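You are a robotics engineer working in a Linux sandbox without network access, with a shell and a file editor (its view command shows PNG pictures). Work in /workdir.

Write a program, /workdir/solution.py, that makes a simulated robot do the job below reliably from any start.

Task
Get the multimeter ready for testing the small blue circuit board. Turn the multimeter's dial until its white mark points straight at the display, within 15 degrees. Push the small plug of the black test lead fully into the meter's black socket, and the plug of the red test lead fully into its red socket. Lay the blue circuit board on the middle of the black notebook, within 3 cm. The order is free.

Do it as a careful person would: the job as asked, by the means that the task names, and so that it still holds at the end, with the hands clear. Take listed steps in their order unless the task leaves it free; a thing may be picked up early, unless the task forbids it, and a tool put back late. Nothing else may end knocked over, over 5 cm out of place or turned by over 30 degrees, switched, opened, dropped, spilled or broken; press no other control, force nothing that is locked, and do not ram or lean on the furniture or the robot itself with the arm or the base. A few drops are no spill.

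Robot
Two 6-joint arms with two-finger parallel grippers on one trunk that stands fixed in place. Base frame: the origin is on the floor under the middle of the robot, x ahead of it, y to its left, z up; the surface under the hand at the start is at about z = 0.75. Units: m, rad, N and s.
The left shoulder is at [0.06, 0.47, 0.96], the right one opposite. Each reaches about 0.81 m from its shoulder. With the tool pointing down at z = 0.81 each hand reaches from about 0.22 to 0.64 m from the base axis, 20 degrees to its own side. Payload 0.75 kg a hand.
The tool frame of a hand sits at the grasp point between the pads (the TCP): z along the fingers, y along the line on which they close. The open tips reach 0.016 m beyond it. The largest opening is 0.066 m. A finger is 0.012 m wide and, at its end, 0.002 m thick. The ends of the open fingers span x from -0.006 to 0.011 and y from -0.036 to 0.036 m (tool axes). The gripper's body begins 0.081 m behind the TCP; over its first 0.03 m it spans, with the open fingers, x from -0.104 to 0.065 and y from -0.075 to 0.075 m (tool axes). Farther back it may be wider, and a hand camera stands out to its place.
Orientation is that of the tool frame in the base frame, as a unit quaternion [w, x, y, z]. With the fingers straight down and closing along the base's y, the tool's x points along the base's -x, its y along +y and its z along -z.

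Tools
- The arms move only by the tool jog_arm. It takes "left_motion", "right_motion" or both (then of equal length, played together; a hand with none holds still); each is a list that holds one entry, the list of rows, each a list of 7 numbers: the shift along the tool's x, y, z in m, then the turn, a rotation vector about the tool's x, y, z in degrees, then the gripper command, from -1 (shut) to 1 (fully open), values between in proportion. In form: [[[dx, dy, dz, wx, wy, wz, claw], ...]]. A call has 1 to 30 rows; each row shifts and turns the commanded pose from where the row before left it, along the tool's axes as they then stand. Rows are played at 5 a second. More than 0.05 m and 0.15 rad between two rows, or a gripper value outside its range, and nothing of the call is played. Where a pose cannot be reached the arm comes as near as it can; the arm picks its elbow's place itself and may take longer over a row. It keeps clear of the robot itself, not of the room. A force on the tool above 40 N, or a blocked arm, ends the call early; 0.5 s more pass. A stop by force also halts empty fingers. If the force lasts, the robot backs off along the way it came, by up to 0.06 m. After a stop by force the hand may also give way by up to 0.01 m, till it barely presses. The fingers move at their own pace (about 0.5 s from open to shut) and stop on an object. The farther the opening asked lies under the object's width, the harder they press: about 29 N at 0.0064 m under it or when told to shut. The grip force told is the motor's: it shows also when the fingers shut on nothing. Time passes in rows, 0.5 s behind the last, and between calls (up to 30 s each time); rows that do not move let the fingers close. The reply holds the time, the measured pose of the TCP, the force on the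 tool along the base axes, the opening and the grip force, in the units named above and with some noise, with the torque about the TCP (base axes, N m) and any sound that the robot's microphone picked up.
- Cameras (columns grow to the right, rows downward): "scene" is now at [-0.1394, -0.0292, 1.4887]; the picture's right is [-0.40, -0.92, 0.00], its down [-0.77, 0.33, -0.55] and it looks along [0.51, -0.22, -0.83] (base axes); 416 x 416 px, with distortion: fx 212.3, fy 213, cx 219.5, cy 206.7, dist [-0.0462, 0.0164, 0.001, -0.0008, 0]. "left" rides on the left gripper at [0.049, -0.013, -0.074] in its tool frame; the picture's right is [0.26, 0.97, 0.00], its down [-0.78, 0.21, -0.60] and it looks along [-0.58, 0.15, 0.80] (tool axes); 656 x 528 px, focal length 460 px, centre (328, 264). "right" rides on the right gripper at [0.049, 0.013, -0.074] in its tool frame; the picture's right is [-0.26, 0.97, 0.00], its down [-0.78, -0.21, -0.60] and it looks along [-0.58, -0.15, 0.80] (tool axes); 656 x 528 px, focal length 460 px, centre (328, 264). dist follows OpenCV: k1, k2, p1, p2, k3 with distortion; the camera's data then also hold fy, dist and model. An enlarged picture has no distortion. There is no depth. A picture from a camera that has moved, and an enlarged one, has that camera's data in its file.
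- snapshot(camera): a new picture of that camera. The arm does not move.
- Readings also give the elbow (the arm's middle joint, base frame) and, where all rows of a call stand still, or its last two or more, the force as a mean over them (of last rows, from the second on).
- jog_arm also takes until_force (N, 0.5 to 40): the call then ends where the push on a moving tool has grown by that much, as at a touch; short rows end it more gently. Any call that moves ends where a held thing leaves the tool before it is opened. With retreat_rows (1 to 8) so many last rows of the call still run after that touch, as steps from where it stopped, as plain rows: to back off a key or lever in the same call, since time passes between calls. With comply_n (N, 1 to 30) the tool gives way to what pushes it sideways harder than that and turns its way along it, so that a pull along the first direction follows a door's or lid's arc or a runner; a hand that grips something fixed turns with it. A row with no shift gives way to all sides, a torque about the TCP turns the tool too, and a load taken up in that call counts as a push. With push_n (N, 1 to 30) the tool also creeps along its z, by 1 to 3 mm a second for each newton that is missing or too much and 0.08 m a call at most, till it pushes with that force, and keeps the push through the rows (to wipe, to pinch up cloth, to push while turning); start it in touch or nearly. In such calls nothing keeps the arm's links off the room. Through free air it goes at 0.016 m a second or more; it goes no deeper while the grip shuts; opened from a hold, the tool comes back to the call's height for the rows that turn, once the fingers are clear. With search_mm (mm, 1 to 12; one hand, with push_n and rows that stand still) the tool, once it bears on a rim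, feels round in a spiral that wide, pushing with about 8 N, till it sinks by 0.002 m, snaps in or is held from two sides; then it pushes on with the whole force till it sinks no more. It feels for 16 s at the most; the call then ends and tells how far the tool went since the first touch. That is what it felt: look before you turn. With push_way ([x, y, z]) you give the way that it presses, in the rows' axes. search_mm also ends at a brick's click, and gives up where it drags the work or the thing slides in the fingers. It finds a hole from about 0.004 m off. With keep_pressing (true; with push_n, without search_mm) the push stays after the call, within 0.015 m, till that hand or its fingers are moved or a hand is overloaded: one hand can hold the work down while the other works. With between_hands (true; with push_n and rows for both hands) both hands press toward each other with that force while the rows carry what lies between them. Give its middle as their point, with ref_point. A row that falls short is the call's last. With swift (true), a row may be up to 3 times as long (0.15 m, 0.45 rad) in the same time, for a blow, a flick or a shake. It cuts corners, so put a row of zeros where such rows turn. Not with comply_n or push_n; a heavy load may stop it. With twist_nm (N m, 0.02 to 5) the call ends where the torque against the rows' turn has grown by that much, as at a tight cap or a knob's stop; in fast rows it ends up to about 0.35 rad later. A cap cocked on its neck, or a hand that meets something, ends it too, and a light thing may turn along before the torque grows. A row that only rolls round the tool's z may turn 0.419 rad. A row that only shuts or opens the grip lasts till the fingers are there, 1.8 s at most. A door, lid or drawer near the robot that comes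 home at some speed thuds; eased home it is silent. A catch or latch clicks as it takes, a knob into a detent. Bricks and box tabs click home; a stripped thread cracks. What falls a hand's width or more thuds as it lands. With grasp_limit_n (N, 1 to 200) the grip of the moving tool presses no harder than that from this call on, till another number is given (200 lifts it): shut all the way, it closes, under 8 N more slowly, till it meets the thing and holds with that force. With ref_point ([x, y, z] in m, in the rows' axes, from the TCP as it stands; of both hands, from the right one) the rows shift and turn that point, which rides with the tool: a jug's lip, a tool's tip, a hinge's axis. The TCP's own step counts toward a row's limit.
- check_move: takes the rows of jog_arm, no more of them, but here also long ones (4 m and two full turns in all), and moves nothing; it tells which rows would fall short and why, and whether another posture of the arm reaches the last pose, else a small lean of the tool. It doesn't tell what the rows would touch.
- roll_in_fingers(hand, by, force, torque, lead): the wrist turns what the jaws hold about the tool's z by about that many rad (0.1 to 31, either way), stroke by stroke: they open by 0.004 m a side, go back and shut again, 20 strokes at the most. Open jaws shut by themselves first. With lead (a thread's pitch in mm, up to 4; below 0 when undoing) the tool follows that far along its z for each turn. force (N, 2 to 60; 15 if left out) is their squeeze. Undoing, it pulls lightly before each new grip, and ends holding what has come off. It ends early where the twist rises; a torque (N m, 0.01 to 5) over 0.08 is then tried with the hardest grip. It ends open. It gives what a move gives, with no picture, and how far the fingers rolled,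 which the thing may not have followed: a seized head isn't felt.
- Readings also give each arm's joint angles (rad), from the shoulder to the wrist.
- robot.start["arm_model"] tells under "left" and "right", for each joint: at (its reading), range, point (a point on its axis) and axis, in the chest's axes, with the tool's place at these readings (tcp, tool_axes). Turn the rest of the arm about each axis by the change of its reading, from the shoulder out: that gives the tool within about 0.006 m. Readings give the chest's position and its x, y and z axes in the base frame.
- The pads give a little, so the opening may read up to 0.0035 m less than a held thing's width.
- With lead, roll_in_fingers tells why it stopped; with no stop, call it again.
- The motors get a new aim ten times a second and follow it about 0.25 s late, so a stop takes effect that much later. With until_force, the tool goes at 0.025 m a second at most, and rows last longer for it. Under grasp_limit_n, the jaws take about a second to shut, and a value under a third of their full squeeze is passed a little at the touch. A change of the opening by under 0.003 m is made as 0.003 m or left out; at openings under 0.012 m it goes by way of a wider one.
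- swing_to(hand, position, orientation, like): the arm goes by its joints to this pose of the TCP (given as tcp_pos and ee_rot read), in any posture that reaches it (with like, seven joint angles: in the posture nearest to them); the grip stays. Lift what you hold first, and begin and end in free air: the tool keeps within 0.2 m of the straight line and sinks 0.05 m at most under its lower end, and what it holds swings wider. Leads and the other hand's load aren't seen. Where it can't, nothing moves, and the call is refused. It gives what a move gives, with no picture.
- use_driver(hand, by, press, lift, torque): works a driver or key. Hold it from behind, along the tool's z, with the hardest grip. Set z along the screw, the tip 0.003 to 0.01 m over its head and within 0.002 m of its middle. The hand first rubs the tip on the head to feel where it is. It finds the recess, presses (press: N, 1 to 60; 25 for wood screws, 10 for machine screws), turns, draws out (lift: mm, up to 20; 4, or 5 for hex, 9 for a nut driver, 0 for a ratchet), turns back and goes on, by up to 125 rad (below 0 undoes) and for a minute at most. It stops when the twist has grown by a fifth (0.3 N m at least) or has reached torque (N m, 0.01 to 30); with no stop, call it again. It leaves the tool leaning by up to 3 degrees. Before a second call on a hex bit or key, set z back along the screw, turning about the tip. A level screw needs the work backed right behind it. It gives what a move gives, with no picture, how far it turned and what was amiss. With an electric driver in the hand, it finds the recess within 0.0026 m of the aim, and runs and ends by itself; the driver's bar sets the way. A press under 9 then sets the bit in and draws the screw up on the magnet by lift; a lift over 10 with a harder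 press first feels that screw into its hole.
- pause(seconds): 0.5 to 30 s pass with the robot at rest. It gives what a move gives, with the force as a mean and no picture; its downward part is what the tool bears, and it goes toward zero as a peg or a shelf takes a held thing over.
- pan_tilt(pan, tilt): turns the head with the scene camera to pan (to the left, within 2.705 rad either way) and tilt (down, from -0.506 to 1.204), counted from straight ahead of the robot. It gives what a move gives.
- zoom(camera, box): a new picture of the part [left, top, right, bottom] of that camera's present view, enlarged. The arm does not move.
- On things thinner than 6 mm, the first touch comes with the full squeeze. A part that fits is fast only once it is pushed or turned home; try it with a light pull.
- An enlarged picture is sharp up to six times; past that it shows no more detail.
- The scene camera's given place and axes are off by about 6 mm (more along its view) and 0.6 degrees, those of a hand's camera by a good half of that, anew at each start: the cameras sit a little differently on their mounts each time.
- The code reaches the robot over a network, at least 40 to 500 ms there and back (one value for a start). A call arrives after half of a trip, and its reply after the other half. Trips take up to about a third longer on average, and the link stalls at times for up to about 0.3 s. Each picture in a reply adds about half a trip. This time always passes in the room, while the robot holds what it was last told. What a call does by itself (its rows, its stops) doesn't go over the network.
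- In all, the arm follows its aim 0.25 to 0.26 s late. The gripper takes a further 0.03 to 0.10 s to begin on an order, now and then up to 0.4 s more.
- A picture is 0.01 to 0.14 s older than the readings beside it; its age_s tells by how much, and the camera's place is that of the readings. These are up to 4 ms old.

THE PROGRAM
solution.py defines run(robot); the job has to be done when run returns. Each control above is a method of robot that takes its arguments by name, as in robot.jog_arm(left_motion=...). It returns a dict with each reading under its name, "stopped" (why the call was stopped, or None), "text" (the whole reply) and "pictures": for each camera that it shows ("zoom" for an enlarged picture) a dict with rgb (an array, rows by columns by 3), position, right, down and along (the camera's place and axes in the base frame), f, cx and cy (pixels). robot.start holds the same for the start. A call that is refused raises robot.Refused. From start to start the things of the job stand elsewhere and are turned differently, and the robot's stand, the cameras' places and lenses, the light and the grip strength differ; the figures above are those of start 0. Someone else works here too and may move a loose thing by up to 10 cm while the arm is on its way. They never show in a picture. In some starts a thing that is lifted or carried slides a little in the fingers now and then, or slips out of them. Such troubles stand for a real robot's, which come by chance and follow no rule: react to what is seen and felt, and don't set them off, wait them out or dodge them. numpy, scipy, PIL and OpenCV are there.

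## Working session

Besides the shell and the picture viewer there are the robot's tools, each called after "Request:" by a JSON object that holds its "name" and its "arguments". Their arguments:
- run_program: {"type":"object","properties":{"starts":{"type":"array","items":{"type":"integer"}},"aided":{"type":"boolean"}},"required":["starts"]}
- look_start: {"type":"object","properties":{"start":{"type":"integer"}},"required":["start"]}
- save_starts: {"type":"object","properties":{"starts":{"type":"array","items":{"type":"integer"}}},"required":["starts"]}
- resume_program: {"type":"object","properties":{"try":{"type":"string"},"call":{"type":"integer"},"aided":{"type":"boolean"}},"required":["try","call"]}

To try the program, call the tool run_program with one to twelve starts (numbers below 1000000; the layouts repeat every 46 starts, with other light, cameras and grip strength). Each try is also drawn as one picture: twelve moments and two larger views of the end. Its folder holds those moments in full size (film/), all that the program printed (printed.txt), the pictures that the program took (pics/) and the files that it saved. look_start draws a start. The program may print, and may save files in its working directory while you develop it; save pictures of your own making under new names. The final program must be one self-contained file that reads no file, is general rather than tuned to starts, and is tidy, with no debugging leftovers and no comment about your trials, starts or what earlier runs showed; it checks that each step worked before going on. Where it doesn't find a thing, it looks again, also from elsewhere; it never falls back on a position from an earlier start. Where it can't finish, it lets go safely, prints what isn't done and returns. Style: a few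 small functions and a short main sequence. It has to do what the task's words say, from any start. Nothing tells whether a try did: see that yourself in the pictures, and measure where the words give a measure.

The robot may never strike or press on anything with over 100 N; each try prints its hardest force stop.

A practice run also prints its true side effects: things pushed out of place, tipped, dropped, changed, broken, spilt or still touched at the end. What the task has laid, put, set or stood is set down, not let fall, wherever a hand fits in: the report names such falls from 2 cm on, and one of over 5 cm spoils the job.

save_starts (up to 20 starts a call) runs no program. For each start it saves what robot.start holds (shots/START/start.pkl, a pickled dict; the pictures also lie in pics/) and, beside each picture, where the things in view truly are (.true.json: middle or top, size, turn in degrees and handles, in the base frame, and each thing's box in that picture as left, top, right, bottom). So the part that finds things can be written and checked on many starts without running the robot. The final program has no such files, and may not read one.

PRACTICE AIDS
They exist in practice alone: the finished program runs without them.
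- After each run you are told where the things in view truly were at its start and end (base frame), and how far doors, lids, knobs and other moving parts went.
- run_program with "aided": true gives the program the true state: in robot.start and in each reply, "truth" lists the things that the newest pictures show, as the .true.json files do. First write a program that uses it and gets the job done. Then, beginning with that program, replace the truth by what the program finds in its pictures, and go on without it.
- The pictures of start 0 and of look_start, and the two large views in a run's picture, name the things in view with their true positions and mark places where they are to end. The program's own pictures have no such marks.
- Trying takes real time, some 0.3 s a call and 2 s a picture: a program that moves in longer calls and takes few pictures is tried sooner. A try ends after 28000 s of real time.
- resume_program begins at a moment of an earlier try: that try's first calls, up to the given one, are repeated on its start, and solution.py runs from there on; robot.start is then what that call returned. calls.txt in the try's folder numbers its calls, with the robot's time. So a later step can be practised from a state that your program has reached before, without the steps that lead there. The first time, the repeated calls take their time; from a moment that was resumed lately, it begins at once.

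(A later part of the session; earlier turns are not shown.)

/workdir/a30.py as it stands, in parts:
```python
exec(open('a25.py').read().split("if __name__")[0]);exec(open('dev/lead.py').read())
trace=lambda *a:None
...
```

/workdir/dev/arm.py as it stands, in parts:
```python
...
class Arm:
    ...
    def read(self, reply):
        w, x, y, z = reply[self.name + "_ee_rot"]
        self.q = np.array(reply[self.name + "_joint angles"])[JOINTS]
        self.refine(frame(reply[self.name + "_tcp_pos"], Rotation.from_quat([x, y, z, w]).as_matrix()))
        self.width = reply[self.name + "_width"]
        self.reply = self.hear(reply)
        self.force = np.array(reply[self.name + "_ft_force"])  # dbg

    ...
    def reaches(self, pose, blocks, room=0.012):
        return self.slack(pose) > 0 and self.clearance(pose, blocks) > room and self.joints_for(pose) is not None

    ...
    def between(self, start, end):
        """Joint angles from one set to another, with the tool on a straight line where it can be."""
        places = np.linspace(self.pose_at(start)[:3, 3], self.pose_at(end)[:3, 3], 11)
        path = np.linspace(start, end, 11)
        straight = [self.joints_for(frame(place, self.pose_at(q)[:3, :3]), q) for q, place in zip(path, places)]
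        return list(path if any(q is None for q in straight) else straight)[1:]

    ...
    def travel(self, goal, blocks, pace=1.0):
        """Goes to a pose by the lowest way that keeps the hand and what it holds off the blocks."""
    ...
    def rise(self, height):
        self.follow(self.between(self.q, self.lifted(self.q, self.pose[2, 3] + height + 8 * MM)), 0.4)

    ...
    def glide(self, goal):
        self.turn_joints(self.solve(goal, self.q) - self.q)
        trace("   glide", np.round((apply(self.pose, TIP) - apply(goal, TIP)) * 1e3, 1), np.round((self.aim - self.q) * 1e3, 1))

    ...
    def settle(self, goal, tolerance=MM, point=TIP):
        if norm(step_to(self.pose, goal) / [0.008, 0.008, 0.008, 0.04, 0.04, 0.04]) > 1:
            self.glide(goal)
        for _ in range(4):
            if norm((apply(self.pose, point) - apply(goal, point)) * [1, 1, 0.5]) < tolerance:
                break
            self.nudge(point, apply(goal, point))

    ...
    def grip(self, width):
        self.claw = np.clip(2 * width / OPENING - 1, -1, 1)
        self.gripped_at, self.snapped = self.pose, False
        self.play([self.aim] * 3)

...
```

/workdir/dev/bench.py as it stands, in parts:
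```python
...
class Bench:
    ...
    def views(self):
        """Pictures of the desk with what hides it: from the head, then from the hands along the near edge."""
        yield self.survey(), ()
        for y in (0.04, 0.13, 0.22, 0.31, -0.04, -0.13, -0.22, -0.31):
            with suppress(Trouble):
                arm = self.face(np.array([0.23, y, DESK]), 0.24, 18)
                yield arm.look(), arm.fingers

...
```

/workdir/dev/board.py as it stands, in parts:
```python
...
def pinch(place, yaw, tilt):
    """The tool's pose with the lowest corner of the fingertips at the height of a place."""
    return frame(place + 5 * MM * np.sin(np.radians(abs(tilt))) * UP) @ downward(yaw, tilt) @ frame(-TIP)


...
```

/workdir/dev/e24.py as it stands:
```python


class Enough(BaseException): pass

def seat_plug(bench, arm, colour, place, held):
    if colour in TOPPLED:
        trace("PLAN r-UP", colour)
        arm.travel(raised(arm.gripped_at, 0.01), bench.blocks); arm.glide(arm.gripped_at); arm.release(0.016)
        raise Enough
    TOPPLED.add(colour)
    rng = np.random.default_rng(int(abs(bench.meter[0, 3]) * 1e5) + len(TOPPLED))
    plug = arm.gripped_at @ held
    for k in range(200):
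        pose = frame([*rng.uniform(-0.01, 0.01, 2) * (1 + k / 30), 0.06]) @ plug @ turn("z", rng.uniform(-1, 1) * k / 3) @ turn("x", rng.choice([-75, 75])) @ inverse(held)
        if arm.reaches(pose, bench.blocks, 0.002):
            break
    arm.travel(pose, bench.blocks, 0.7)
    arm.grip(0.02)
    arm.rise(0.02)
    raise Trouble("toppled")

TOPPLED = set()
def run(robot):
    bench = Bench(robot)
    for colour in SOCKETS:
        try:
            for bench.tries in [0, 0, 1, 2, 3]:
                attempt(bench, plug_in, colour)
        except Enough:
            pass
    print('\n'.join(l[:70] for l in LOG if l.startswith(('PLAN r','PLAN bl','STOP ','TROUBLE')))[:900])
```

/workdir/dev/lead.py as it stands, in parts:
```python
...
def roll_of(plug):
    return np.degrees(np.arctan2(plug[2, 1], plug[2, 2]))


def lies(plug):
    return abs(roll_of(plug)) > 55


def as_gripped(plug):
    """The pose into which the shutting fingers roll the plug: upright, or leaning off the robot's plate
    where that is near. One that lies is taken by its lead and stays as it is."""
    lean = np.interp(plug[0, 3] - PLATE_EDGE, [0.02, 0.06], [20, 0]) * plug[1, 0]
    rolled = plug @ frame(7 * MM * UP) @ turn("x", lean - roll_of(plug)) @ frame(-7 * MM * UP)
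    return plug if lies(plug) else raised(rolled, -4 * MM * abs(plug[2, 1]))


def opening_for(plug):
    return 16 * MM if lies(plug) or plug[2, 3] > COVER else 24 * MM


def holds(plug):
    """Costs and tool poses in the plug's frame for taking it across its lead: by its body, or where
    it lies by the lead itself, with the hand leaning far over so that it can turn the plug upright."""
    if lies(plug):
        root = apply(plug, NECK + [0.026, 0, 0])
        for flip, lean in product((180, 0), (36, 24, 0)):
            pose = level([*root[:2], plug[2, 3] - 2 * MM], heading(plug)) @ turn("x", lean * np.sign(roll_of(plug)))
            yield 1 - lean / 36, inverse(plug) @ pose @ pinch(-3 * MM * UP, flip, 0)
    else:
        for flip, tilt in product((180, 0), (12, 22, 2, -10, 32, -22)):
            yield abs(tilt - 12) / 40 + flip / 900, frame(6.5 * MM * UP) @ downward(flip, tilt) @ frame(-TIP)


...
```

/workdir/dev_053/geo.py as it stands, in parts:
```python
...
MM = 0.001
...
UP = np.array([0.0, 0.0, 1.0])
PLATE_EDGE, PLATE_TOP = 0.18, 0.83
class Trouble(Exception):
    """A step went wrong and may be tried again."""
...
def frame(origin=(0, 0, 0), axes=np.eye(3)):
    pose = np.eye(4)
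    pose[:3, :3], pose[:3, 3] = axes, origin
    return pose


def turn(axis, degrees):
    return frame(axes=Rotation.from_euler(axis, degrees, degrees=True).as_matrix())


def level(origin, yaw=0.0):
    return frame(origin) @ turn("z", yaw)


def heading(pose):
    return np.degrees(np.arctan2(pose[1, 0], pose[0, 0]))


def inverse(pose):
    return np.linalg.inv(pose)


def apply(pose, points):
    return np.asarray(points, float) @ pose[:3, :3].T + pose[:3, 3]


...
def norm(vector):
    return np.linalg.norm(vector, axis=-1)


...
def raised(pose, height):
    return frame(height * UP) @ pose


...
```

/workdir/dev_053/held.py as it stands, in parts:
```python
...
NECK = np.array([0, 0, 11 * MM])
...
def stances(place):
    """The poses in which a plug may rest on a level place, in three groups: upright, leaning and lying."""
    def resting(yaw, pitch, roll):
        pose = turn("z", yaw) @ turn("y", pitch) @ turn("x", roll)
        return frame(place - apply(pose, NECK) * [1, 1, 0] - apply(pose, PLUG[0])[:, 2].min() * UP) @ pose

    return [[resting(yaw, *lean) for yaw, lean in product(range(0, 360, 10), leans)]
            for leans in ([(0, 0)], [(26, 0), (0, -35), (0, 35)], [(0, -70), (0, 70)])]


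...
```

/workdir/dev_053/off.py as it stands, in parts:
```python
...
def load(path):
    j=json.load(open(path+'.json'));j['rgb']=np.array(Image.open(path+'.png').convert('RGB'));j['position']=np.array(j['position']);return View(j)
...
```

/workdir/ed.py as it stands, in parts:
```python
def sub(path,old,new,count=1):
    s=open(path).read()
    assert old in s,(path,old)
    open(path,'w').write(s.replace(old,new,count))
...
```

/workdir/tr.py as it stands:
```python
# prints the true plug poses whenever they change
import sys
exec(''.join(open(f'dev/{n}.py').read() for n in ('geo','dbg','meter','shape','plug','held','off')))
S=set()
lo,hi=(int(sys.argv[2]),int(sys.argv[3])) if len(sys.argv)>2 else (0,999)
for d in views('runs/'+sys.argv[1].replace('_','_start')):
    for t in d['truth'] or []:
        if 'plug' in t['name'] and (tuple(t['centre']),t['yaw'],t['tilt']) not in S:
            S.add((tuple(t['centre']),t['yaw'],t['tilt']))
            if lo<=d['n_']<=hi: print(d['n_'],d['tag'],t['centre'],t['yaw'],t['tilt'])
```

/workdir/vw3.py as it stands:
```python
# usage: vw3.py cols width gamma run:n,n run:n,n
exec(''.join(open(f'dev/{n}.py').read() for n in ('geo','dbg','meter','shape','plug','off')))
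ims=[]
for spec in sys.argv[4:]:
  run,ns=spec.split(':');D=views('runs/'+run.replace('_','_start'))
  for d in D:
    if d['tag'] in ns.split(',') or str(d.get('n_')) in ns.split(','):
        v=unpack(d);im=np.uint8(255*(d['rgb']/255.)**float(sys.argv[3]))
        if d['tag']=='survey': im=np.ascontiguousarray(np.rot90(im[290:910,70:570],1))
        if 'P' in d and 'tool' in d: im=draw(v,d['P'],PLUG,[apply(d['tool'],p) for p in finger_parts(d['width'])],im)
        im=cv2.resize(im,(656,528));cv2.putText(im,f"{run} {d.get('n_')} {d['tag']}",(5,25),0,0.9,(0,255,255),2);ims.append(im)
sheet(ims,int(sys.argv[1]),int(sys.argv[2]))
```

```bash
cd /workdir && grep -n "toppled" -A32 runs/055_start19/log.txt | cut -c1-200; python3 tr.py 055_19 | tail -8; python3 -c "
import pickle;s=pickle.load(open('shots/0/start.pkl','rb'));m=s['arm_model']['left'];print(m['range'],m['axis'])"
```

```text
137:TROUBLE toppled 
138-   glide [-1.1  0.9 -1.8] [ -1.9 -23.    6.5  -0.3   5.3  -6.2]
139-  travel left 0.95 [ 250.  320. 1000.] yaw 135.0 z [ 0. -0. -1.]
140-keep 31 survey
141-meter 0.62 [354.3  76.2 776. ] yaw 160.0 z [0. 0. 1.] [(array([0.38, 0.31]), array([0.89, 0.58]))]
142-  travel left 0.81 [279.2  17.4 814.8] yaw -133.9 z [ 0.077 -0.156 -0.985]
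143-see plug black 0.52 [270.   -0.5 748.5] yaw 135.6 z [-0.251  0.16   0.955] -3
144-see plug black 1.22 [261.9  -6.4 752. ] yaw 136.4 z [0.585 0.695 0.417] 65
145-see plug black 1.17 [262.   -6.5 752. ] yaw 137.2 z [0.594 0.72  0.36 ] 69
146-keep 32 plug
147-PLAN black 0.33 left flip 187 tilt -3 swing LYING
148-  travel left 0.81 [264.6  30.6 792. ] yaw 136.4 z [-0.28  -0.295 -0.914]
149-see plug black 1.42 [260.8  -4.4 757.1] yaw 139.3 z [0.652 0.758 0.001] 90
150-keep 33 plug
151-   glide [-0.6 -3.8 14.7] [ -5.   42.4  -3.1   3.8 -11.  -70. ]
152-   nudge [  0.6   3.8 -14.7] [ 1.5 -5.1 13.4] [ -6.9  40.   -0.2  -5.1 -18.9 -60.4]
153-   nudge [ -1.5   5.1 -13.4] [ 1.7 -4.6 11.1] [-11.1  38.4   3.8  -3.8 -20.3 -59.7]
154-   nudge [ -1.7   4.6 -11.1] [ 2.3 -3.6  9.4] [-12.7  36.7   3.1  -6.6 -17.3 -56.9]
155-   nudge [-2.3  3.6 -9.4] [ 5.8 -2.9  7.9] [-10.5  34.8   6.4  -1.9  -8.7 -26.1]
156-see plug black 1.92 [261.8  -3.5 754.2] yaw 138.9 z [ 0.657  0.754 -0.005] 90
157-keep 34 plug
158-   glide [14.7 -7.  23.8] [ 11.7  63.8  12.2   6.6  -7.7 -46.2]
159-   nudge [-14.7   7.  -23.8] [13.1 -9.2 29.2] [ 19.   77.8  17.3   0.5  -2.  -10.6]
160-STOP left [-1.   1.4  1.8] 0.099 stopped in row 8 (left hand): the force on the tool passed its limit at 40 N (the readings are from after the stop); the commanded pose is now the measured one
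161-TROUBLE the left arm was stopped: stopped in row 8 (left hand): the force on the tool passed its limit at 40 N (the readings are from after the stop); the commanded pose is now the measured one 
162-   glide [-1.   0.4 -5.1] [ -4.6 -25.7  -3.7  -2.4   6.7   0.8]
163-  travel left 0.81 [ 250.  320. 1000.] yaw 135.0 z [ 0. -0. -1.]
164-keep 35 survey
165-meter 0.69 [360.5  61.2 776. ] yaw 160.0 z [0. 0. 1.] [(array([0.38, 0.31]), array([0.89, 0.58]))]
166-  travel right 0.81 [249.3 -14.2 814.3] yaw -169.0 z [ 0.069  0.159 -0.985]
167-see plug black 0.82 [274.3   4.6 747.2] yaw 125.7 z [-0.147  0.241  0.959] 1
168-see plug black 1.0 [269.9   1.  750.7] yaw 117.7 z [0.114 0.522 0.846] 20
169-see plug black 1.12 [267.5  -0.1 753.8] yaw 140.2 z [0.646 0.759 0.078] 85
12 plug [0.383, 0.19, 0.757] 154.0 0
15 held [0.379, 0.193, 0.78] 154.0 1
18 sight [0.383, 0.19, 0.758] 154.0 0
24 held [0.216, -0.151, 0.785] -48.0 5
25 stood [0.286, -0.04, 0.758] -1.0 2
26 stood [0.281, -0.041, 0.757] 5.0 0
30 held [0.278, -0.035, 0.773] 5.0 2
32 plug [0.271, 0.008, 0.755] -40.0 90
[[-3.05433, 3.05433], [-1.81514, 1.22173], [0.0, 0.0], [0.03491, 3.10669], [-3.05433, 3.05433], [-1.8326, 2.19911], [-3.05433, 3.05433]] [[0.0, 0.0, -1.0], [0.8204, 0.5719, 0.0], [0.0, 0.0, 0.0], [0.8204, 0.5719, 0.0], [-0.571, 0.8191, -0.0552], [0.8204, 0.5718, -0.002], [0.0094, -0.01, 0.9999]]
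```

View /workdir/runs/055_start19/film.png

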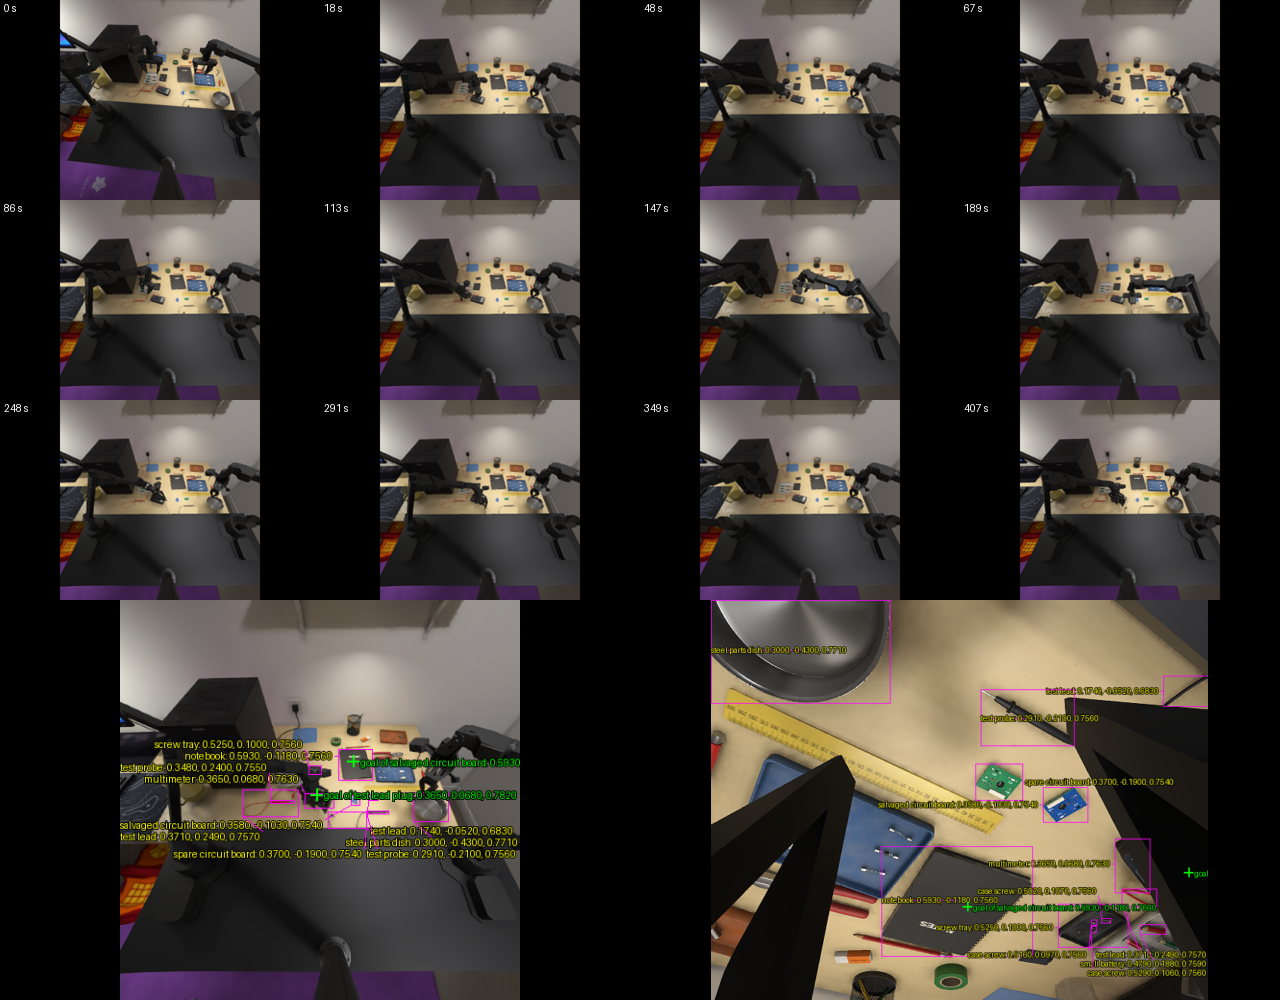

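```bash
cd /workdir && python3 - <<'E'
from ed import *
between('dev/lead.py','def as_gripped','def opening_for','''def as_gripped(plug):
    """The pose in which the plug is held once the fingers have shut: upright, or leaning off the robot's
    plate where that is near, or flat on its side if it lay."""
    roll, pivot = roll_of(plug), frame(7 * MM * UP)
    if lies(plug):
        return level(apply(plug, NECK), heading(plug)) @ turn("x", 90 * np.sign(roll)) @ frame(-NECK)
    lean = np.interp(plug[0, 3] - PLATE_EDGE, [0.02, 0.06], [20, 0]) * plug[1, 0]
    return raised(plug @ pivot @ turn("x", lean - roll) @ inverse(pivot), -4 * MM * abs(plug[2, 1]))


''')
between('dev/lead.py','    if lies(plug):\n        root','    else:','''    if lies(plug):
        for flip, lean in product((180, 0), (36, 24, 0)):
            root = frame(NECK + [0.026, 0, 0]) @ turn("x", (lean - 90) * np.sign(roll_of(plug)))
            yield 1 - lean / 36, root @ pinch(-4.5 * MM * UP, flip, 0)
''')
sub('dev/plug.py','[(0, -70), (0, 70)])]','[(0, -90), (0, -65), (0, 65), (0, 90)])]')
sub('dev/arm.py','''            self.glide(goal)
        for _ in range(4):
''','''            self.glide(goal)
        if norm(apply(self.pose, point) - apply(goal, point)) > 0.014:
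            raise Trouble(f"something is in the {self.name} hand's way")
        for _ in range(4):
''')
between('dev/e24.py','    for k in range(200):','    raise Trouble("toppled")','''    for k in range(200):
        lean = rng.choice([-40, 40])
        base = frame([*rng.uniform(-0.01, 0.01, 2) * (1 + k / 30), 0.003]) @ plug
        pose = base @ turn("x", lean) @ inverse(held)
        end = frame(-0.016 * np.sign(lean) * base[:3, 1] + 0.005 * UP) @ pose
        if arm.reaches(pose, bench.blocks, 0.008) and arm.reaches(end, bench.blocks, 0.008):
            break
    arm.travel(raised(pose, 0.02), bench.blocks, 0.7)
    arm.glide(pose)
    arm.grip(0.022)
    arm.glide(raised(pose, 0.005))
    arm.glide(end)
    arm.rise(0.02)
''')
E
grep -h "^   nudge" runs/05[0-2]*/log.txt | python3 -c "
import sys,re,numpy as np
v=np.array([np.linalg.norm([float(x) for x in re.search(r'\[(.*?)\]',l).group(1).split()]) for l in sys.stdin]);print(len(v),np.percentile(v,[50,90,99,99.7,100]),np.sort(v)[-20:])"
./mk.sh xlib.py main.py e24.py
```

```text
467 [ 2.90688837  5.86649257 10.48262388 22.39663806 22.54972284] [ 7.70129859  7.75177399  7.90126572  7.97119815  8.10308583  8.44866853
  8.50058821  8.51821578  8.68677155  8.99499861  9.4799789   9.51945377
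  9.55981171  9.96242942 10.03244736 11.35649594 21.76924436 22.38682648
 22.40312478 22.54972284]Traceback (most recent call last):
  File "<stdin>", line 18, in <module>
  File "/workdir/ed.py", line 3, in sub
    assert old in s,(path,old)
           ^^^^^^^^
AssertionError: ('dev/plug.py', '[(0, -70), (0, 70)])]')
```

Request:
{"name": "run_program", "arguments": {"starts": [15,12,19], "aided": true}}

```text
start 15: the program ran to its end; ended at 1081 s after 315 calls; force stops 0; side effects: none; picture: runs/056_start15/film.png
truly, at the start (base frame, m): range dial middle [0.39, 0.098, 0.78], turned to 45.0 degrees (shut 0.0, open 270.0); test lead plug middle [0.39, -0.032, 0.757], turned -31.0 degrees; multimeter middle [0.391, 0.094, 0.763], turned -172.0 degrees; salvaged circuit board middle [0.401, -0.128, 0.754], turned 135.0 degrees; notebook middle [0.619, -0.065, 0.756], turned 1.0 degrees; test lead middle [0.345, 0.168, 0.755]; test probe middle [0.402, 0.24, 0.755], turned -90.0 degrees; test probe middle [0.342, -0.21, 0.755], turned -89.0 degrees; test lead middle [0.249, 0.016, 0.723]; small battery middle [0.529, 0.188, 0.759], turned -78.0 degrees; spare circuit board middle [0.42, -0.19, 0.754], turned -90.0 degrees; small battery middle [0.511, 0.246, 0.759], turned -87.0 degrees; case screw middle [0.552, 0.107, 0.756], turned 50.0 degrees; case screw middle [0.566, 0.097, 0.756], turned -50.0 degrees; small battery middle [0.545, 0.245, 0.759], turned -91.0 degrees; small battery middle [0.574, 0.189, 0.759], turned -98.0 degrees
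truly, at the end (base frame, m): range dial middle [0.381, 0.102, 0.78], turned to 45.0 degrees (shut 0.0, open 270.0); test lead plug middle [0.385, -0.023, 0.757], turned -45.0 degrees; multimeter middle [0.382, 0.098, 0.763], turned -168.0 degrees; test lead plug middle [0.441, 0.154, 0.761], turned 66.0 degrees; salvaged circuit board middle [0.401, -0.128, 0.754], turned 135.0 degrees; notebook middle [0.619, -0.065, 0.756], turned 1.0 degrees; test lead middle [0.247, 0.015, 0.72]; spare circuit board middle [0.42, -0.19, 0.754], turned -90.0 degrees; test probe middle [0.342, -0.21, 0.755], turned -89.0 degrees; test lead middle [0.35, 0.182, 0.756]; case screw middle [0.552, 0.107, 0.756], turned 50.0 degrees; case screw middle [0.566, 0.097, 0.756], turned -50.0 degrees; screw tray middle [0.575, 0.1, 0.756], turned -94.0 degrees; case screw middle [0.579, 0.106, 0.756], turned 5.0 degrees; case screw middle [0.594, 0.094, 0.756], turned -10.0 degrees; small battery middle [0.529, 0.188, 0.759], turned -78.0 degrees
truly, parts that move: range dial turns from 0 (shut) to 270 (open) degrees: 45 at the start, 45 to 45 on the way, 45 at the end
Trouble: toppled.
Trouble: the red plug was not found.
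Trouble: the red plug was not found.
Trouble: the red plug was not found.
Trouble: a place is out of the left arm's reach.
PLAN red 0.61 left flip 0 tilt 2 swing -15
TROUBLE toppled 
TROUBLE the red plug was not found 
TROUBLE the red plug was not found 
TROUBLE the red plug was not found 
PLAN red 0.46 left flip 0 tilt 0 swing LYING
PLAN black 1.07 left flip 180 tilt 12 swing 90
TROUBLE a place is out of the left arm's reach 
PLAN black 1.12 left flip 180 tilt 12 swing 90
PLAN r-UP black

start 12: the program ran to its end; ended at 250 s after 127 calls; force stops 0; side effects: none; picture: runs/056_start12/film.png
truly, at the start (base frame, m): range dial middle [0.442, -0.011, 0.78], turned to 45.0 degrees (shut 0.0, open 270.0); test lead plug middle [0.391, -0.122, 0.757], turned 53.0 degrees; multimeter middle [0.442, -0.007, 0.763], turned -1.0 degrees; test lead plug middle [0.297, 0.095, 0.757], turned 104.0 degrees; salvaged circuit board middle [0.435, -0.119, 0.754], turned 0.0 degrees; notebook middle [0.64, -0.118, 0.756], turned 94.0 degrees; test probe middle [0.342, -0.26, 0.755], turned -90.0 degrees; spare circuit board middle [0.42, -0.24, 0.754], turned -90.0 degrees; test lead middle [0.323, -0.005, 0.753]; test lead middle [0.351, 0.17, 0.752]; ruler middle [0.476, -0.36, 0.751], turned -90.0 degrees; glass fuse middle [0.542, -0.303, 0.757], turned -98.0 degrees; test probe middle [0.402, 0.19, 0.755], turned -90.0 degrees; blown fuse middle [0.582, -0.304, 0.757], turned -88.0 degrees; steel parts dish middle [0.35, -0.48, 0.771], turned -90.0 degrees; power resistor middle [0.536, -0.408, 0.758], turned -84.0 degrees
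truly, at the end (base frame, m): range dial middle [0.442, -0.011, 0.78], turned to 45.0 degrees (shut 0.0, open 270.0); test lead plug middle [0.39, -0.122, 0.757], turned 53.0 degrees; multimeter middle [0.442, -0.007, 0.763], turned -1.0 degrees; salvaged circuit board middle [0.435, -0.119, 0.754], turned 0.0 degrees; notebook middle [0.64, -0.118, 0.756], turned 94.0 degrees; spare circuit board middle [0.42, -0.24, 0.754], turned -90.0 degrees; test probe middle [0.342, -0.26, 0.755], turned -90.0 degrees; test lead middle [0.324, -0.005, 0.753]; case screw middle [0.566, 0.047, 0.756], turned -50.0 degrees; case screw middle [0.552, 0.057, 0.756], turned 50.0 degrees; ruler middle [0.476, -0.36, 0.751], turned -90.0 degrees; screw tray middle [0.575, 0.05, 0.756], turned -94.0 degrees; case screw middle [0.579, 0.056, 0.756], turned 5.0 degrees; case screw middle [0.593, 0.044, 0.756], turned -10.0 degrees; test lead middle [0.351, 0.17, 0.752]; small battery middle [0.529, 0.138, 0.759], turned -78.0 degrees
truly, parts that move: range dial turns from 0 (shut) to 270 (open) degrees: 45 at the start, 45 to 45 on the way, 45 at the end
Trouble: a place is out of the left arm's reach.
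Trouble: a place is out of the right arm's reach.
PLAN red 1.16 left flip 180 tilt 32 swing 45
TROUBLE a place is out of the left arm's reach 
PLAN red 1.29 right flip 180 tilt 32 swing 90
PLAN r-UP red
PLAN black 0.44 right flip 180 tilt 12 swing -30
TROUBLE a place is out of the right arm's reach 
PLAN black 0.5 right flip 180 tilt 22 swing -30
PLAN r-UP black

start 19: the program ran to its end; ended at 1235 s after 339 calls; force stops 0; side effects: none; picture: runs/056_start19/film.png
truly, at the start (base frame, m): range dial middle [0.36, 0.087, 0.78], turned to 45.0 degrees (shut 0.0, open 270.0); multimeter middle [0.359, 0.083, 0.763], turned 161.0 degrees; test lead plug middle [0.383, 0.191, 0.757], turned 154.0 degrees; salvaged circuit board middle [0.358, -0.103, 0.754], turned 160.0 degrees; notebook middle [0.593, -0.118, 0.756], turned -86.0 degrees; spare circuit board middle [0.37, -0.19, 0.754], turned -90.0 degrees; test probe middle [0.291, -0.21, 0.756], turned -90.0 degrees; glass fuse middle [0.492, -0.253, 0.757], turned -98.0 degrees; ruler middle [0.426, -0.31, 0.751], turned -90.0 degrees; test probe middle [0.348, 0.24, 0.755], turned -90.0 degrees; test lead middle [0.369, 0.25, 0.757]; blown fuse middle [0.532, -0.254, 0.757], turned -88.0 degrees; small battery middle [0.479, 0.188, 0.759], turned -78.0 degrees; small battery middle [0.461, 0.246, 0.759], turned -87.0 degrees; glass fuse middle [0.572, -0.255, 0.757], turned -78.0 degrees; parts tray middle [0.535, -0.32, 0.758], turned -92.0 degrees
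truly, at the end (base frame, m): range dial middle [0.361, 0.086, 0.78], turned to 45.0 degrees (shut 0.0, open 270.0); test lead plug middle [0.216, -0.151, 0.758], turned -52.0 degrees; multimeter middle [0.36, 0.083, 0.763], turned 161.0 degrees; salvaged circuit board middle [0.358, -0.103, 0.754], turned 160.0 degrees; notebook middle [0.593, -0.118, 0.756], turned -86.0 degrees; test probe middle [0.291, -0.21, 0.756], turned -90.0 degrees; spare circuit board middle [0.37, -0.19, 0.754], turned -90.0 degrees; test lead middle [0.169, -0.088, 0.674]; ruler middle [0.426, -0.31, 0.751], turned -90.0 degrees; test probe middle [0.348, 0.24, 0.755], turned -90.0 degrees; steel parts dish middle [0.3, -0.43, 0.771], turned -90.0 degrees; test lead middle [0.403, 0.201, 0.758]; parts tray middle [0.535, -0.32, 0.758], turned -92.0 degrees; battery tray middle [0.51, 0.22, 0.758], turned -88.0 degrees; computer tower middle [0.601, 0.467, 0.935], turned -90.0 degrees; screw tray middle [0.525, 0.1, 0.756], turned -94.0 degrees
truly, parts that move: range dial turns from 0 (shut) to 270 (open) degrees: 45 at the start, 45 to 45 on the way, 45 at the end
Trouble: toppled.
Trouble: the red plug was not found.
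Trouble: the red plug was not found.
Trouble: a place is out of both cameras' reach.
Trouble: a place is out of both cameras' reach.
Trouble: a place is out of the right arm's reach.
PLAN red 0.52 left flip 0 tilt 12 swing 90
TROUBLE toppled 
TROUBLE the red plug was not found 
TROUBLE the red plug was not found 
TROUBLE a place is out of both cameras' reach 
TROUBLE a place is out of both cameras' reach 
PLAN black 2.91 right flip 0 tilt 32 swing 15
TROUBLE a place is out of the right arm's reach 
PLAN black 2.91 right flip 0 tilt 32 swing 15
PLAN r-UP black
```

```bash
cd /workdir && python3 tr.py 056_15 | head -20; grep -n "toppled" -A45 runs/056_start15/log.txt | grep -v "travel\|keep" | cut -c1-130; python3 tr.py 056_19 | head; grep -n "cameras" -B12 runs/056_start19/log.txt | head -40 | cut -c1-150
```

```text
3 sight [0.39, -0.032, 0.757] -31.0 0
3 sight [0.303, -0.027, 0.757] -122.0 0
14 held [0.3, -0.022, 0.772] -122.0 2
16 plug [0.306, 0.05, 0.759] 175.0 120
24 sight [0.384, -0.025, 0.757] -40.0 0
77 stood [0.461, 0.148, 0.769] 46.0 154
78 stood [0.384, -0.024, 0.757] -45.0 3
78 stood [0.441, 0.155, 0.762] 65.0 148
80 plug [0.44, 0.154, 0.762] 65.0 151
83 held [0.381, -0.018, 0.771] -46.0 1
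83 held [0.441, 0.154, 0.762] 65.0 152
85 plug [0.384, -0.024, 0.757] -45.0 1
85 plug [0.441, 0.154, 0.761] 66.0 152
88 held [0.381, -0.021, 0.774] -45.0 0
61:TROUBLE toppled 
62-   glide [-1.3 -0.2  5.3] [ -1.  -19.    2.9   0.9   1.8  -3.2]
65-meter 0.56 [382.8  97.5 776. ] yaw -170.0 z [0. 0. 1.] [(array([0.43, 0.32]), array([0.89, 0.58]))]
67-see plug red 0.51 [302.1  57.6 749.3] yaw -8.5 z [ 0.168 -0.362  0.917] 19
68-see plug red 0.72 [302.7  46.3 751.4] yaw -5.4 z [-0.092  0.732  0.675] -46
69-see plug red 1.03 [302.   43.9 756. ] yaw -4.4 z [-0.013  0.967  0.255] -74
73-see plug red 0.09 [324.  -38.  749.7] yaw 84.2 z [-0.111 -0.02   0.994] -6
74-see plug red 0.17 [312.6 -28.  757.8] yaw 92.0 z [ 0.911 -0.012  0.413] 65
75-see plug red 0.16 [318.  -26.4 753.9] yaw 89.6 z [ 0.903 -0.017  0.43 ] 65
79-guess 0.61 [392.7 217.  750. ] yaw -100.0 z [0. 0. 1.]
81-see plug red 0.45 [400.1 225.1 750.4] yaw 78.7 z [-0.087  0.04   0.995] -5
82-see plug red 0.48 [405.4 226.  749.7] yaw 88.1 z [-0.405 -0.038  0.913] -24
83-see plug red 0.3 [414.2 225.2 754.2] yaw 91.2 z [-0.967  0.013  0.253] -75
85-guess 0.58 [296.7  50.3 750. ] yaw 0.0 z [0. 0. 1.]
86-guess 0.56 [390.3 278.8 750. ] yaw 100.0 z [0. 0. 1.]
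88-sight 53 [391.3  98.5 775.7] yaw -173.4 z [0.007 0.006 1.   ]
90-see plug red 0.53 [373.4 130.  777.9] yaw -151.8 z [-0.178 -0.008  0.984] 4
91-see plug red 0.47 [373.4 130.9 778.5] yaw -150.6 z [-0.185 -0.074  0.98 ] 2
92-see plug red 0.36 [380.8 130.7 776.7] yaw 95.4 z [-0.705 -0.048  0.708] -45
95-sight 49 [390.6  98.9 775.9] yaw -173.5 z [0.008 0.005 1.   ]
97-see plug red 0.56 [373.1 131.1 774.4] yaw -149.6 z [-0.208  0.118  0.971] 12
98-see plug red 0.54 [373.8 130.9 774.5] yaw 90.1 z [-0.257  0.132  0.957] -15
99-see plug red 0.26 [373.9 122.2 778.7] yaw -159.4 z [-0.241  0.806  0.54 ] 57
102-sight 53 [391.1  98.5 776.3] yaw -173.4 z [0.006 0.003 1.   ]
104-see plug red 0.14 [363.5 116.5 777.1] yaw 71.7 z [0.218 0.004 0.976] 12
105-see plug red 0.14 [362.8 116.7 778.2] yaw 52.2 z [0.119 0.507 0.854] -13
106-see plug red 0.14 [361.  116.  782.1] yaw 95.1 z [0.955 0.118 0.271] 74
3 sight [0.22, -0.147, 0.757] -47.0 0
3 sight [0.383, 0.191, 0.757] 154.0 0
10 held [0.38, 0.195, 0.782] 154.0 1
12 plug [0.447, 0.143, 0.761] 119.0 68
105 plug [0.446, 0.143, 0.761] 115.0 69
108 held [0.218, -0.149, 0.785] -47.0 5
110 plug [0.218, -0.149, 0.758] -49.0 0
113 held [0.216, -0.151, 0.785] -51.0 8
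367-see plug red 0.1 [366.3  48.2 783.4] yaw -11.5 z [0.217 0.96  0.178] -80
368-keep 79 plug
369-  travel left 0.81 [352.9  33.4 841.1] yaw 68.4 z [-0.048  0.073 -0.996]
370-sight 21 [351.6  80.5 775.4] yaw 161.0 z [0.004 0.001 1.   ]
371-keep 80 sight
372-see plug red 0.07 [346.2  57.7 778.1] yaw 119.1 z [0.052 0.081 0.995] 5
373-see plug red 0.1 [349.9  54.4 778.3] yaw 14.9 z [-0.261  0.316  0.912] -22
374-see plug red 0.09 [357.1  62.7 778.1] yaw 117.3 z [-0.728 -0.443  0.523] -58
375-keep 81 plug
376-  travel left 0.81 [207.7  18.9 903.5] yaw 166.7 z [-0.032  0.081 -0.996]
377-guess 0.56 [438.2 139.7 750. ] yaw -20.0 z [0. 0. 1.]
378-guess 0.52 [517.  193.7 750. ] yaw -80.0 z [0. 0. 1.]
379:TROUBLE a place is out of both cameras' reach 
--
462-  travel left 0.81 [381.2 176.  879.8] yaw -109.3 z [-0.269  0.211 -0.94 ]
463-see plug red 0.63 [342.5 255.3 750.4] yaw -98.7 z [ 0.264 -0.152  0.952] -17
464-see plug red 0.61 [342.1 254.5 749.2] yaw -96.5 z [ 0.274 -0.017  0.962] -16
465-see plug red 0.4 [354.  257.  753.3] yaw -97.2 z [-0.915  0.109  0.388] 67
466-keep 101 plug
467-  travel left 0.81 [218.8 281.5 903.5] yaw -168.2 z [-0.063  0.06  -0.996]
468-guess 0.6 [339.9 277.4 750. ] yaw 80.0 z [0. 0. 1.]
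469-guess 0.59 [339.8 275.9 750. ] yaw 80.0 z [0. 0. 1.]
470-guess 0.26 [288.6 345.  750. ] yaw 100.0 z [0. 0. 1.]
471-  travel left 0.81 [ 250.  320. 1000.] yaw 135.0 z [ 0. -0. -1.]
472-  travel right 0.81 [198.  -83.  897.9] yaw -111.6 z [ 0.064  0.161 -0.985]
473-guess 0.54 [524.  193.2 750. ] yaw 100.0 z [0. 0. 1.]
474:TROUBLE a place is out of both cameras' reach 
```

```bash
cd /workdir && grep -n "toppled" -A22 runs/056_start19/log.txt | grep -v "travel" | cut -c1-130 | head -24; python3 vw3.py 3 560 0.7 056_15:16,77,80 056_19:11,12,105
```

```text
42:TROUBLE toppled 
43-   glide [-0.2  2.8 -3.4] [  4.3 -26.    3.9   4.4  -0.   -7.8]
45-keep 11 survey
46-meter 0.66 [355.3  75.9 776. ] yaw 160.0 z [0. 0. 1.] [(array([0.38, 0.31]), array([0.89, 0.58]))]
48-see plug red 0.94 [434.2 139.1 750. ] yaw -66.8 z [0.475 0.115 0.872] -29
49-see plug red 0.94 [434.2 139.1 750.1] yaw -66.8 z [0.477 0.116 0.871] -29
50-see plug red 0.86 [444.5 140.8 755.1] yaw -82.5 z [-0.923 -0.108  0.37 ] 68
51-keep 12 plug
53-see plug red 0.08 [392.  187.9 749.6] yaw 105.2 z [0.154 0.093 0.984] 10
54-see plug red 0.1 [400.3 205.6 752.1] yaw -69.2 z [ 0.071 -0.469  0.88 ] 6
55-see plug red 0.12 [379.6 200.5 754.1] yaw 119.0 z [0.838 0.453 0.303] 72
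56-keep 13 plug
58-keep 14 survey
59-guess 0.62 [340.7 207.  750. ] yaw -100.0 z [0. 0. 1.]
61-see plug red 0.56 [340.1 219.9 748.5] yaw 81.2 z [ 0.049 -0.11   0.993] 4
62-see plug red 0.54 [342.9 229.4 750.1] yaw 92.5 z [-0.104  0.397  0.912] -5
63-see plug red 0.37 [330.9 218.9 756.2] yaw 89.7 z [ 0.985 -0.009  0.174] 80
64-keep 15 plug
```

View /workdir/pics/m.png

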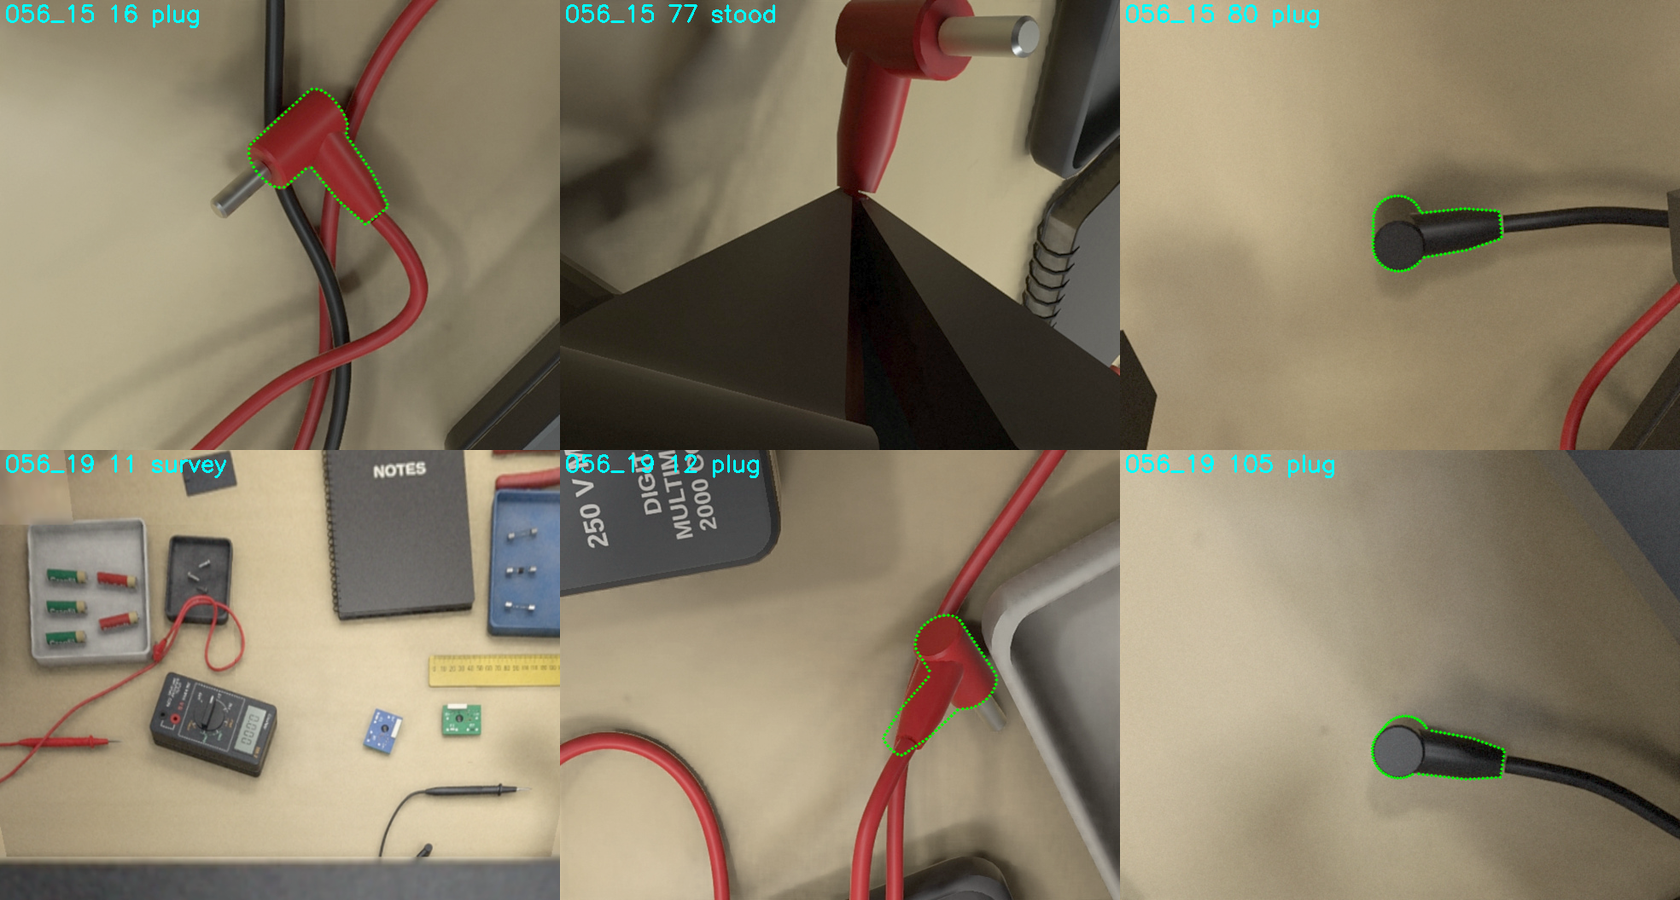

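```bash
cd /workdir && grep -n "LYING" -B6 -A32 runs/056_start15/log.txt | cut -c1-150
```

```text
404-meter 0.56 [382.8  97.5 776. ] yaw -170.0 z [0. 0. 1.] [(array([0.43, 0.32]), array([0.9 , 0.58]))]
405-  travel left 0.81 [302.6  40.7 814.8] yaw -130.2 z [ 0.087 -0.15  -0.985]
406-see plug red 0.79 [301.   47.4 749.1] yaw -5.5 z [-0.09   0.494  0.865] -29
407-see plug red 0.76 [299.9  47.2 750.2] yaw -3.3 z [-0.017  0.474  0.88 ] -28
408-see plug red 1.17 [298.3  43.8 762.8] yaw -6.0 z [ 0.171  0.861 -0.48 ] -119
409-keep 74 plug
410:PLAN red 0.46 left flip 0 tilt 0 swing LYING
411-  travel left 0.81 [330.7  68.3 798.1] yaw 174.0 z [-0.042 -0.405 -0.914]
412-see plug red 1.66 [297.7  46.7 762.4] yaw -7.0 z [ 0.159  0.882 -0.443] -116
413-keep 75 plug
414-   glide [-0.4 -1.6  3.2] [  0.1  16.6  -5.3  10.3  -5.2 -10.8]
415-   nudge [ 0.4  1.6 -3.2] [-0.9 -0.3 -0.7] [-0.8 14.4 -4.   8.3 -7.6 -8. ]
416-see plug red 2.0 [296.9  46.7 763.1] yaw -8.1 z [ 0.152  0.902 -0.405] -114
417-keep 76 plug
418-   glide [-0.1 -0.5  1. ] [  0.2  14.4  -2.6  11.3  -8.1 -13.8]
419-plug shut None [329.2  55.7 770.4] yaw 171.9 z [-0.049 -0.407 -0.912] [-4.1  4.8  3.7] [-0.12, -0.21, 0.15] 0.0007 32.3 []
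420-STOPOVER [450. 160. 750.] yaw -120.0 z [ 0.296 -0.171  0.94 ]
421-  travel left 0.84 [431.7 137.3 788.3] yaw 60.0 z [ 0.623 -0.36  -0.695]
422-   glide [-0.4 -1.4  2.1] [-5.5 22.4 -4.9 -3.1  3.3 -5.2]
423-   glide [ 5.2 -2.8  8.3] [-2.2 32.4  2.2 -8.6 -5.3  7.7]
424-plug stood None [436.6 134.6 775.3] yaw 60.0 z [ 0.638 -0.366 -0.678] [-8.5  9.2 14.2] [-0.04, -0.2, 0.0] 0.0005 32.4 []
425-keep 77 stood
426-   glide [-4.2 -0.  -3.3] [ -1.2 -21.4   2.1   4.8   3.   -5.4]
427-keep 78 stood
428-  travel left 0.81 [ 250.  320. 1000.] yaw 135.0 z [ 0. -0. -1.]
429-keep 79 survey
430-guess 0.74 [381.5 -27.1 750. ] yaw 140.0 z [0. 0. 1.]
431-  travel right 0.81 [376.5 -26.3 815.8] yaw -126.0 z [-0.051 -0.071 -0.996]
432-see plug black 1.57 [384.4 -26.8 750.8] yaw 135.5 z [-0.023  0.047  0.999] 1
433-keep 80 plug
434-PLAN black 1.07 left flip 180 tilt 12 swing 90
435-  travel right 0.81 [ 250. -320. 1000.] yaw -135.0 z [ 0.  0. -1.]
436-  travel left 0.81 [377.2 -19.6 805.3] yaw 135.5 z [ 0.183 -0.18  -0.967]
437-see plug black 1.83 [387.  -26.8 751. ] yaw 133.6 z [-0.032  0.053  0.998] 1
438-keep 81 plug
439-   glide [-1.7  3.  -5.7] [ -3.9  12.9 -11.9   4.1  -1.6  -8.9]
440-   nudge [ 1.7 -3.   5.7] [ 0.5 -1.4 -1.5] [ -3.6 -32.3   0.9   0.9  -7.   -2. ]
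441-   nudge [-0.5  1.4  1.5] [ 0.5  0.2 -1.4] [ -3.4 -26.2   1.2   3.6  -4.4  -3.9]
442-see plug black 2.12 [386.4 -26.3 750.7] yaw 133.6 z [-0.029  0.049  0.998] 1
```

```bash
cd /workdir && python3 vw3.py 2 560 0.7 056_15:75,76,77,78; python3 - <<'E'
import sys
sys.argv=['x']
exec(''.join(open(f'dev/{n}.py').read() for n in ('geo','dbg','meter','shape','plug','held','off')))
for d in views('runs/056_start15'):
    if d['n_'] in (74,75,76,77,78):
        print(d['n_'],[t for t in d['truth'] if 'plug' in t['name']])
E
```

```text
74 [{'name': 'test lead plug', 'centre': [0.306, 0.05, 0.759], 'size': [0.021, 0.009, 0.015], 'yaw': 175.0, 'tilt': 120, 'foot_top_z': [0.75, 0.768]}]
75 [{'name': 'test lead plug', 'centre': [0.306, 0.05, 0.759], 'size': [0.021, 0.009, 0.015], 'yaw': 175.0, 'tilt': 120, 'foot_top_z': [0.75, 0.768]}]
76 [{'name': 'test lead plug', 'centre': [0.306, 0.05, 0.759], 'size': [0.021, 0.009, 0.015], 'yaw': 175.0, 'tilt': 120, 'foot_top_z': [0.75, 0.768]}]
77 [{'name': 'test lead plug', 'centre': [0.461, 0.148, 0.769], 'size': [0.021, 0.009, 0.015], 'yaw': 46.0, 'tilt': 154, 'foot_top_z': [0.758, 0.78]}]
78 [{'name': 'test lead plug', 'centre': [0.384, -0.024, 0.757], 'size': [0.021, 0.009, 0.015], 'yaw': -45.0, 'tilt': 3, 'foot_top_z': [0.749, 0.765]}, {'name': 'test lead plug', 'centre': [0.441, 0.155, 0.762], 'size': [0.021, 0.009, 0.015], 'yaw': 65.0, 'tilt': 148, 'foot_top_z': [0.75, 0.774]}]
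```

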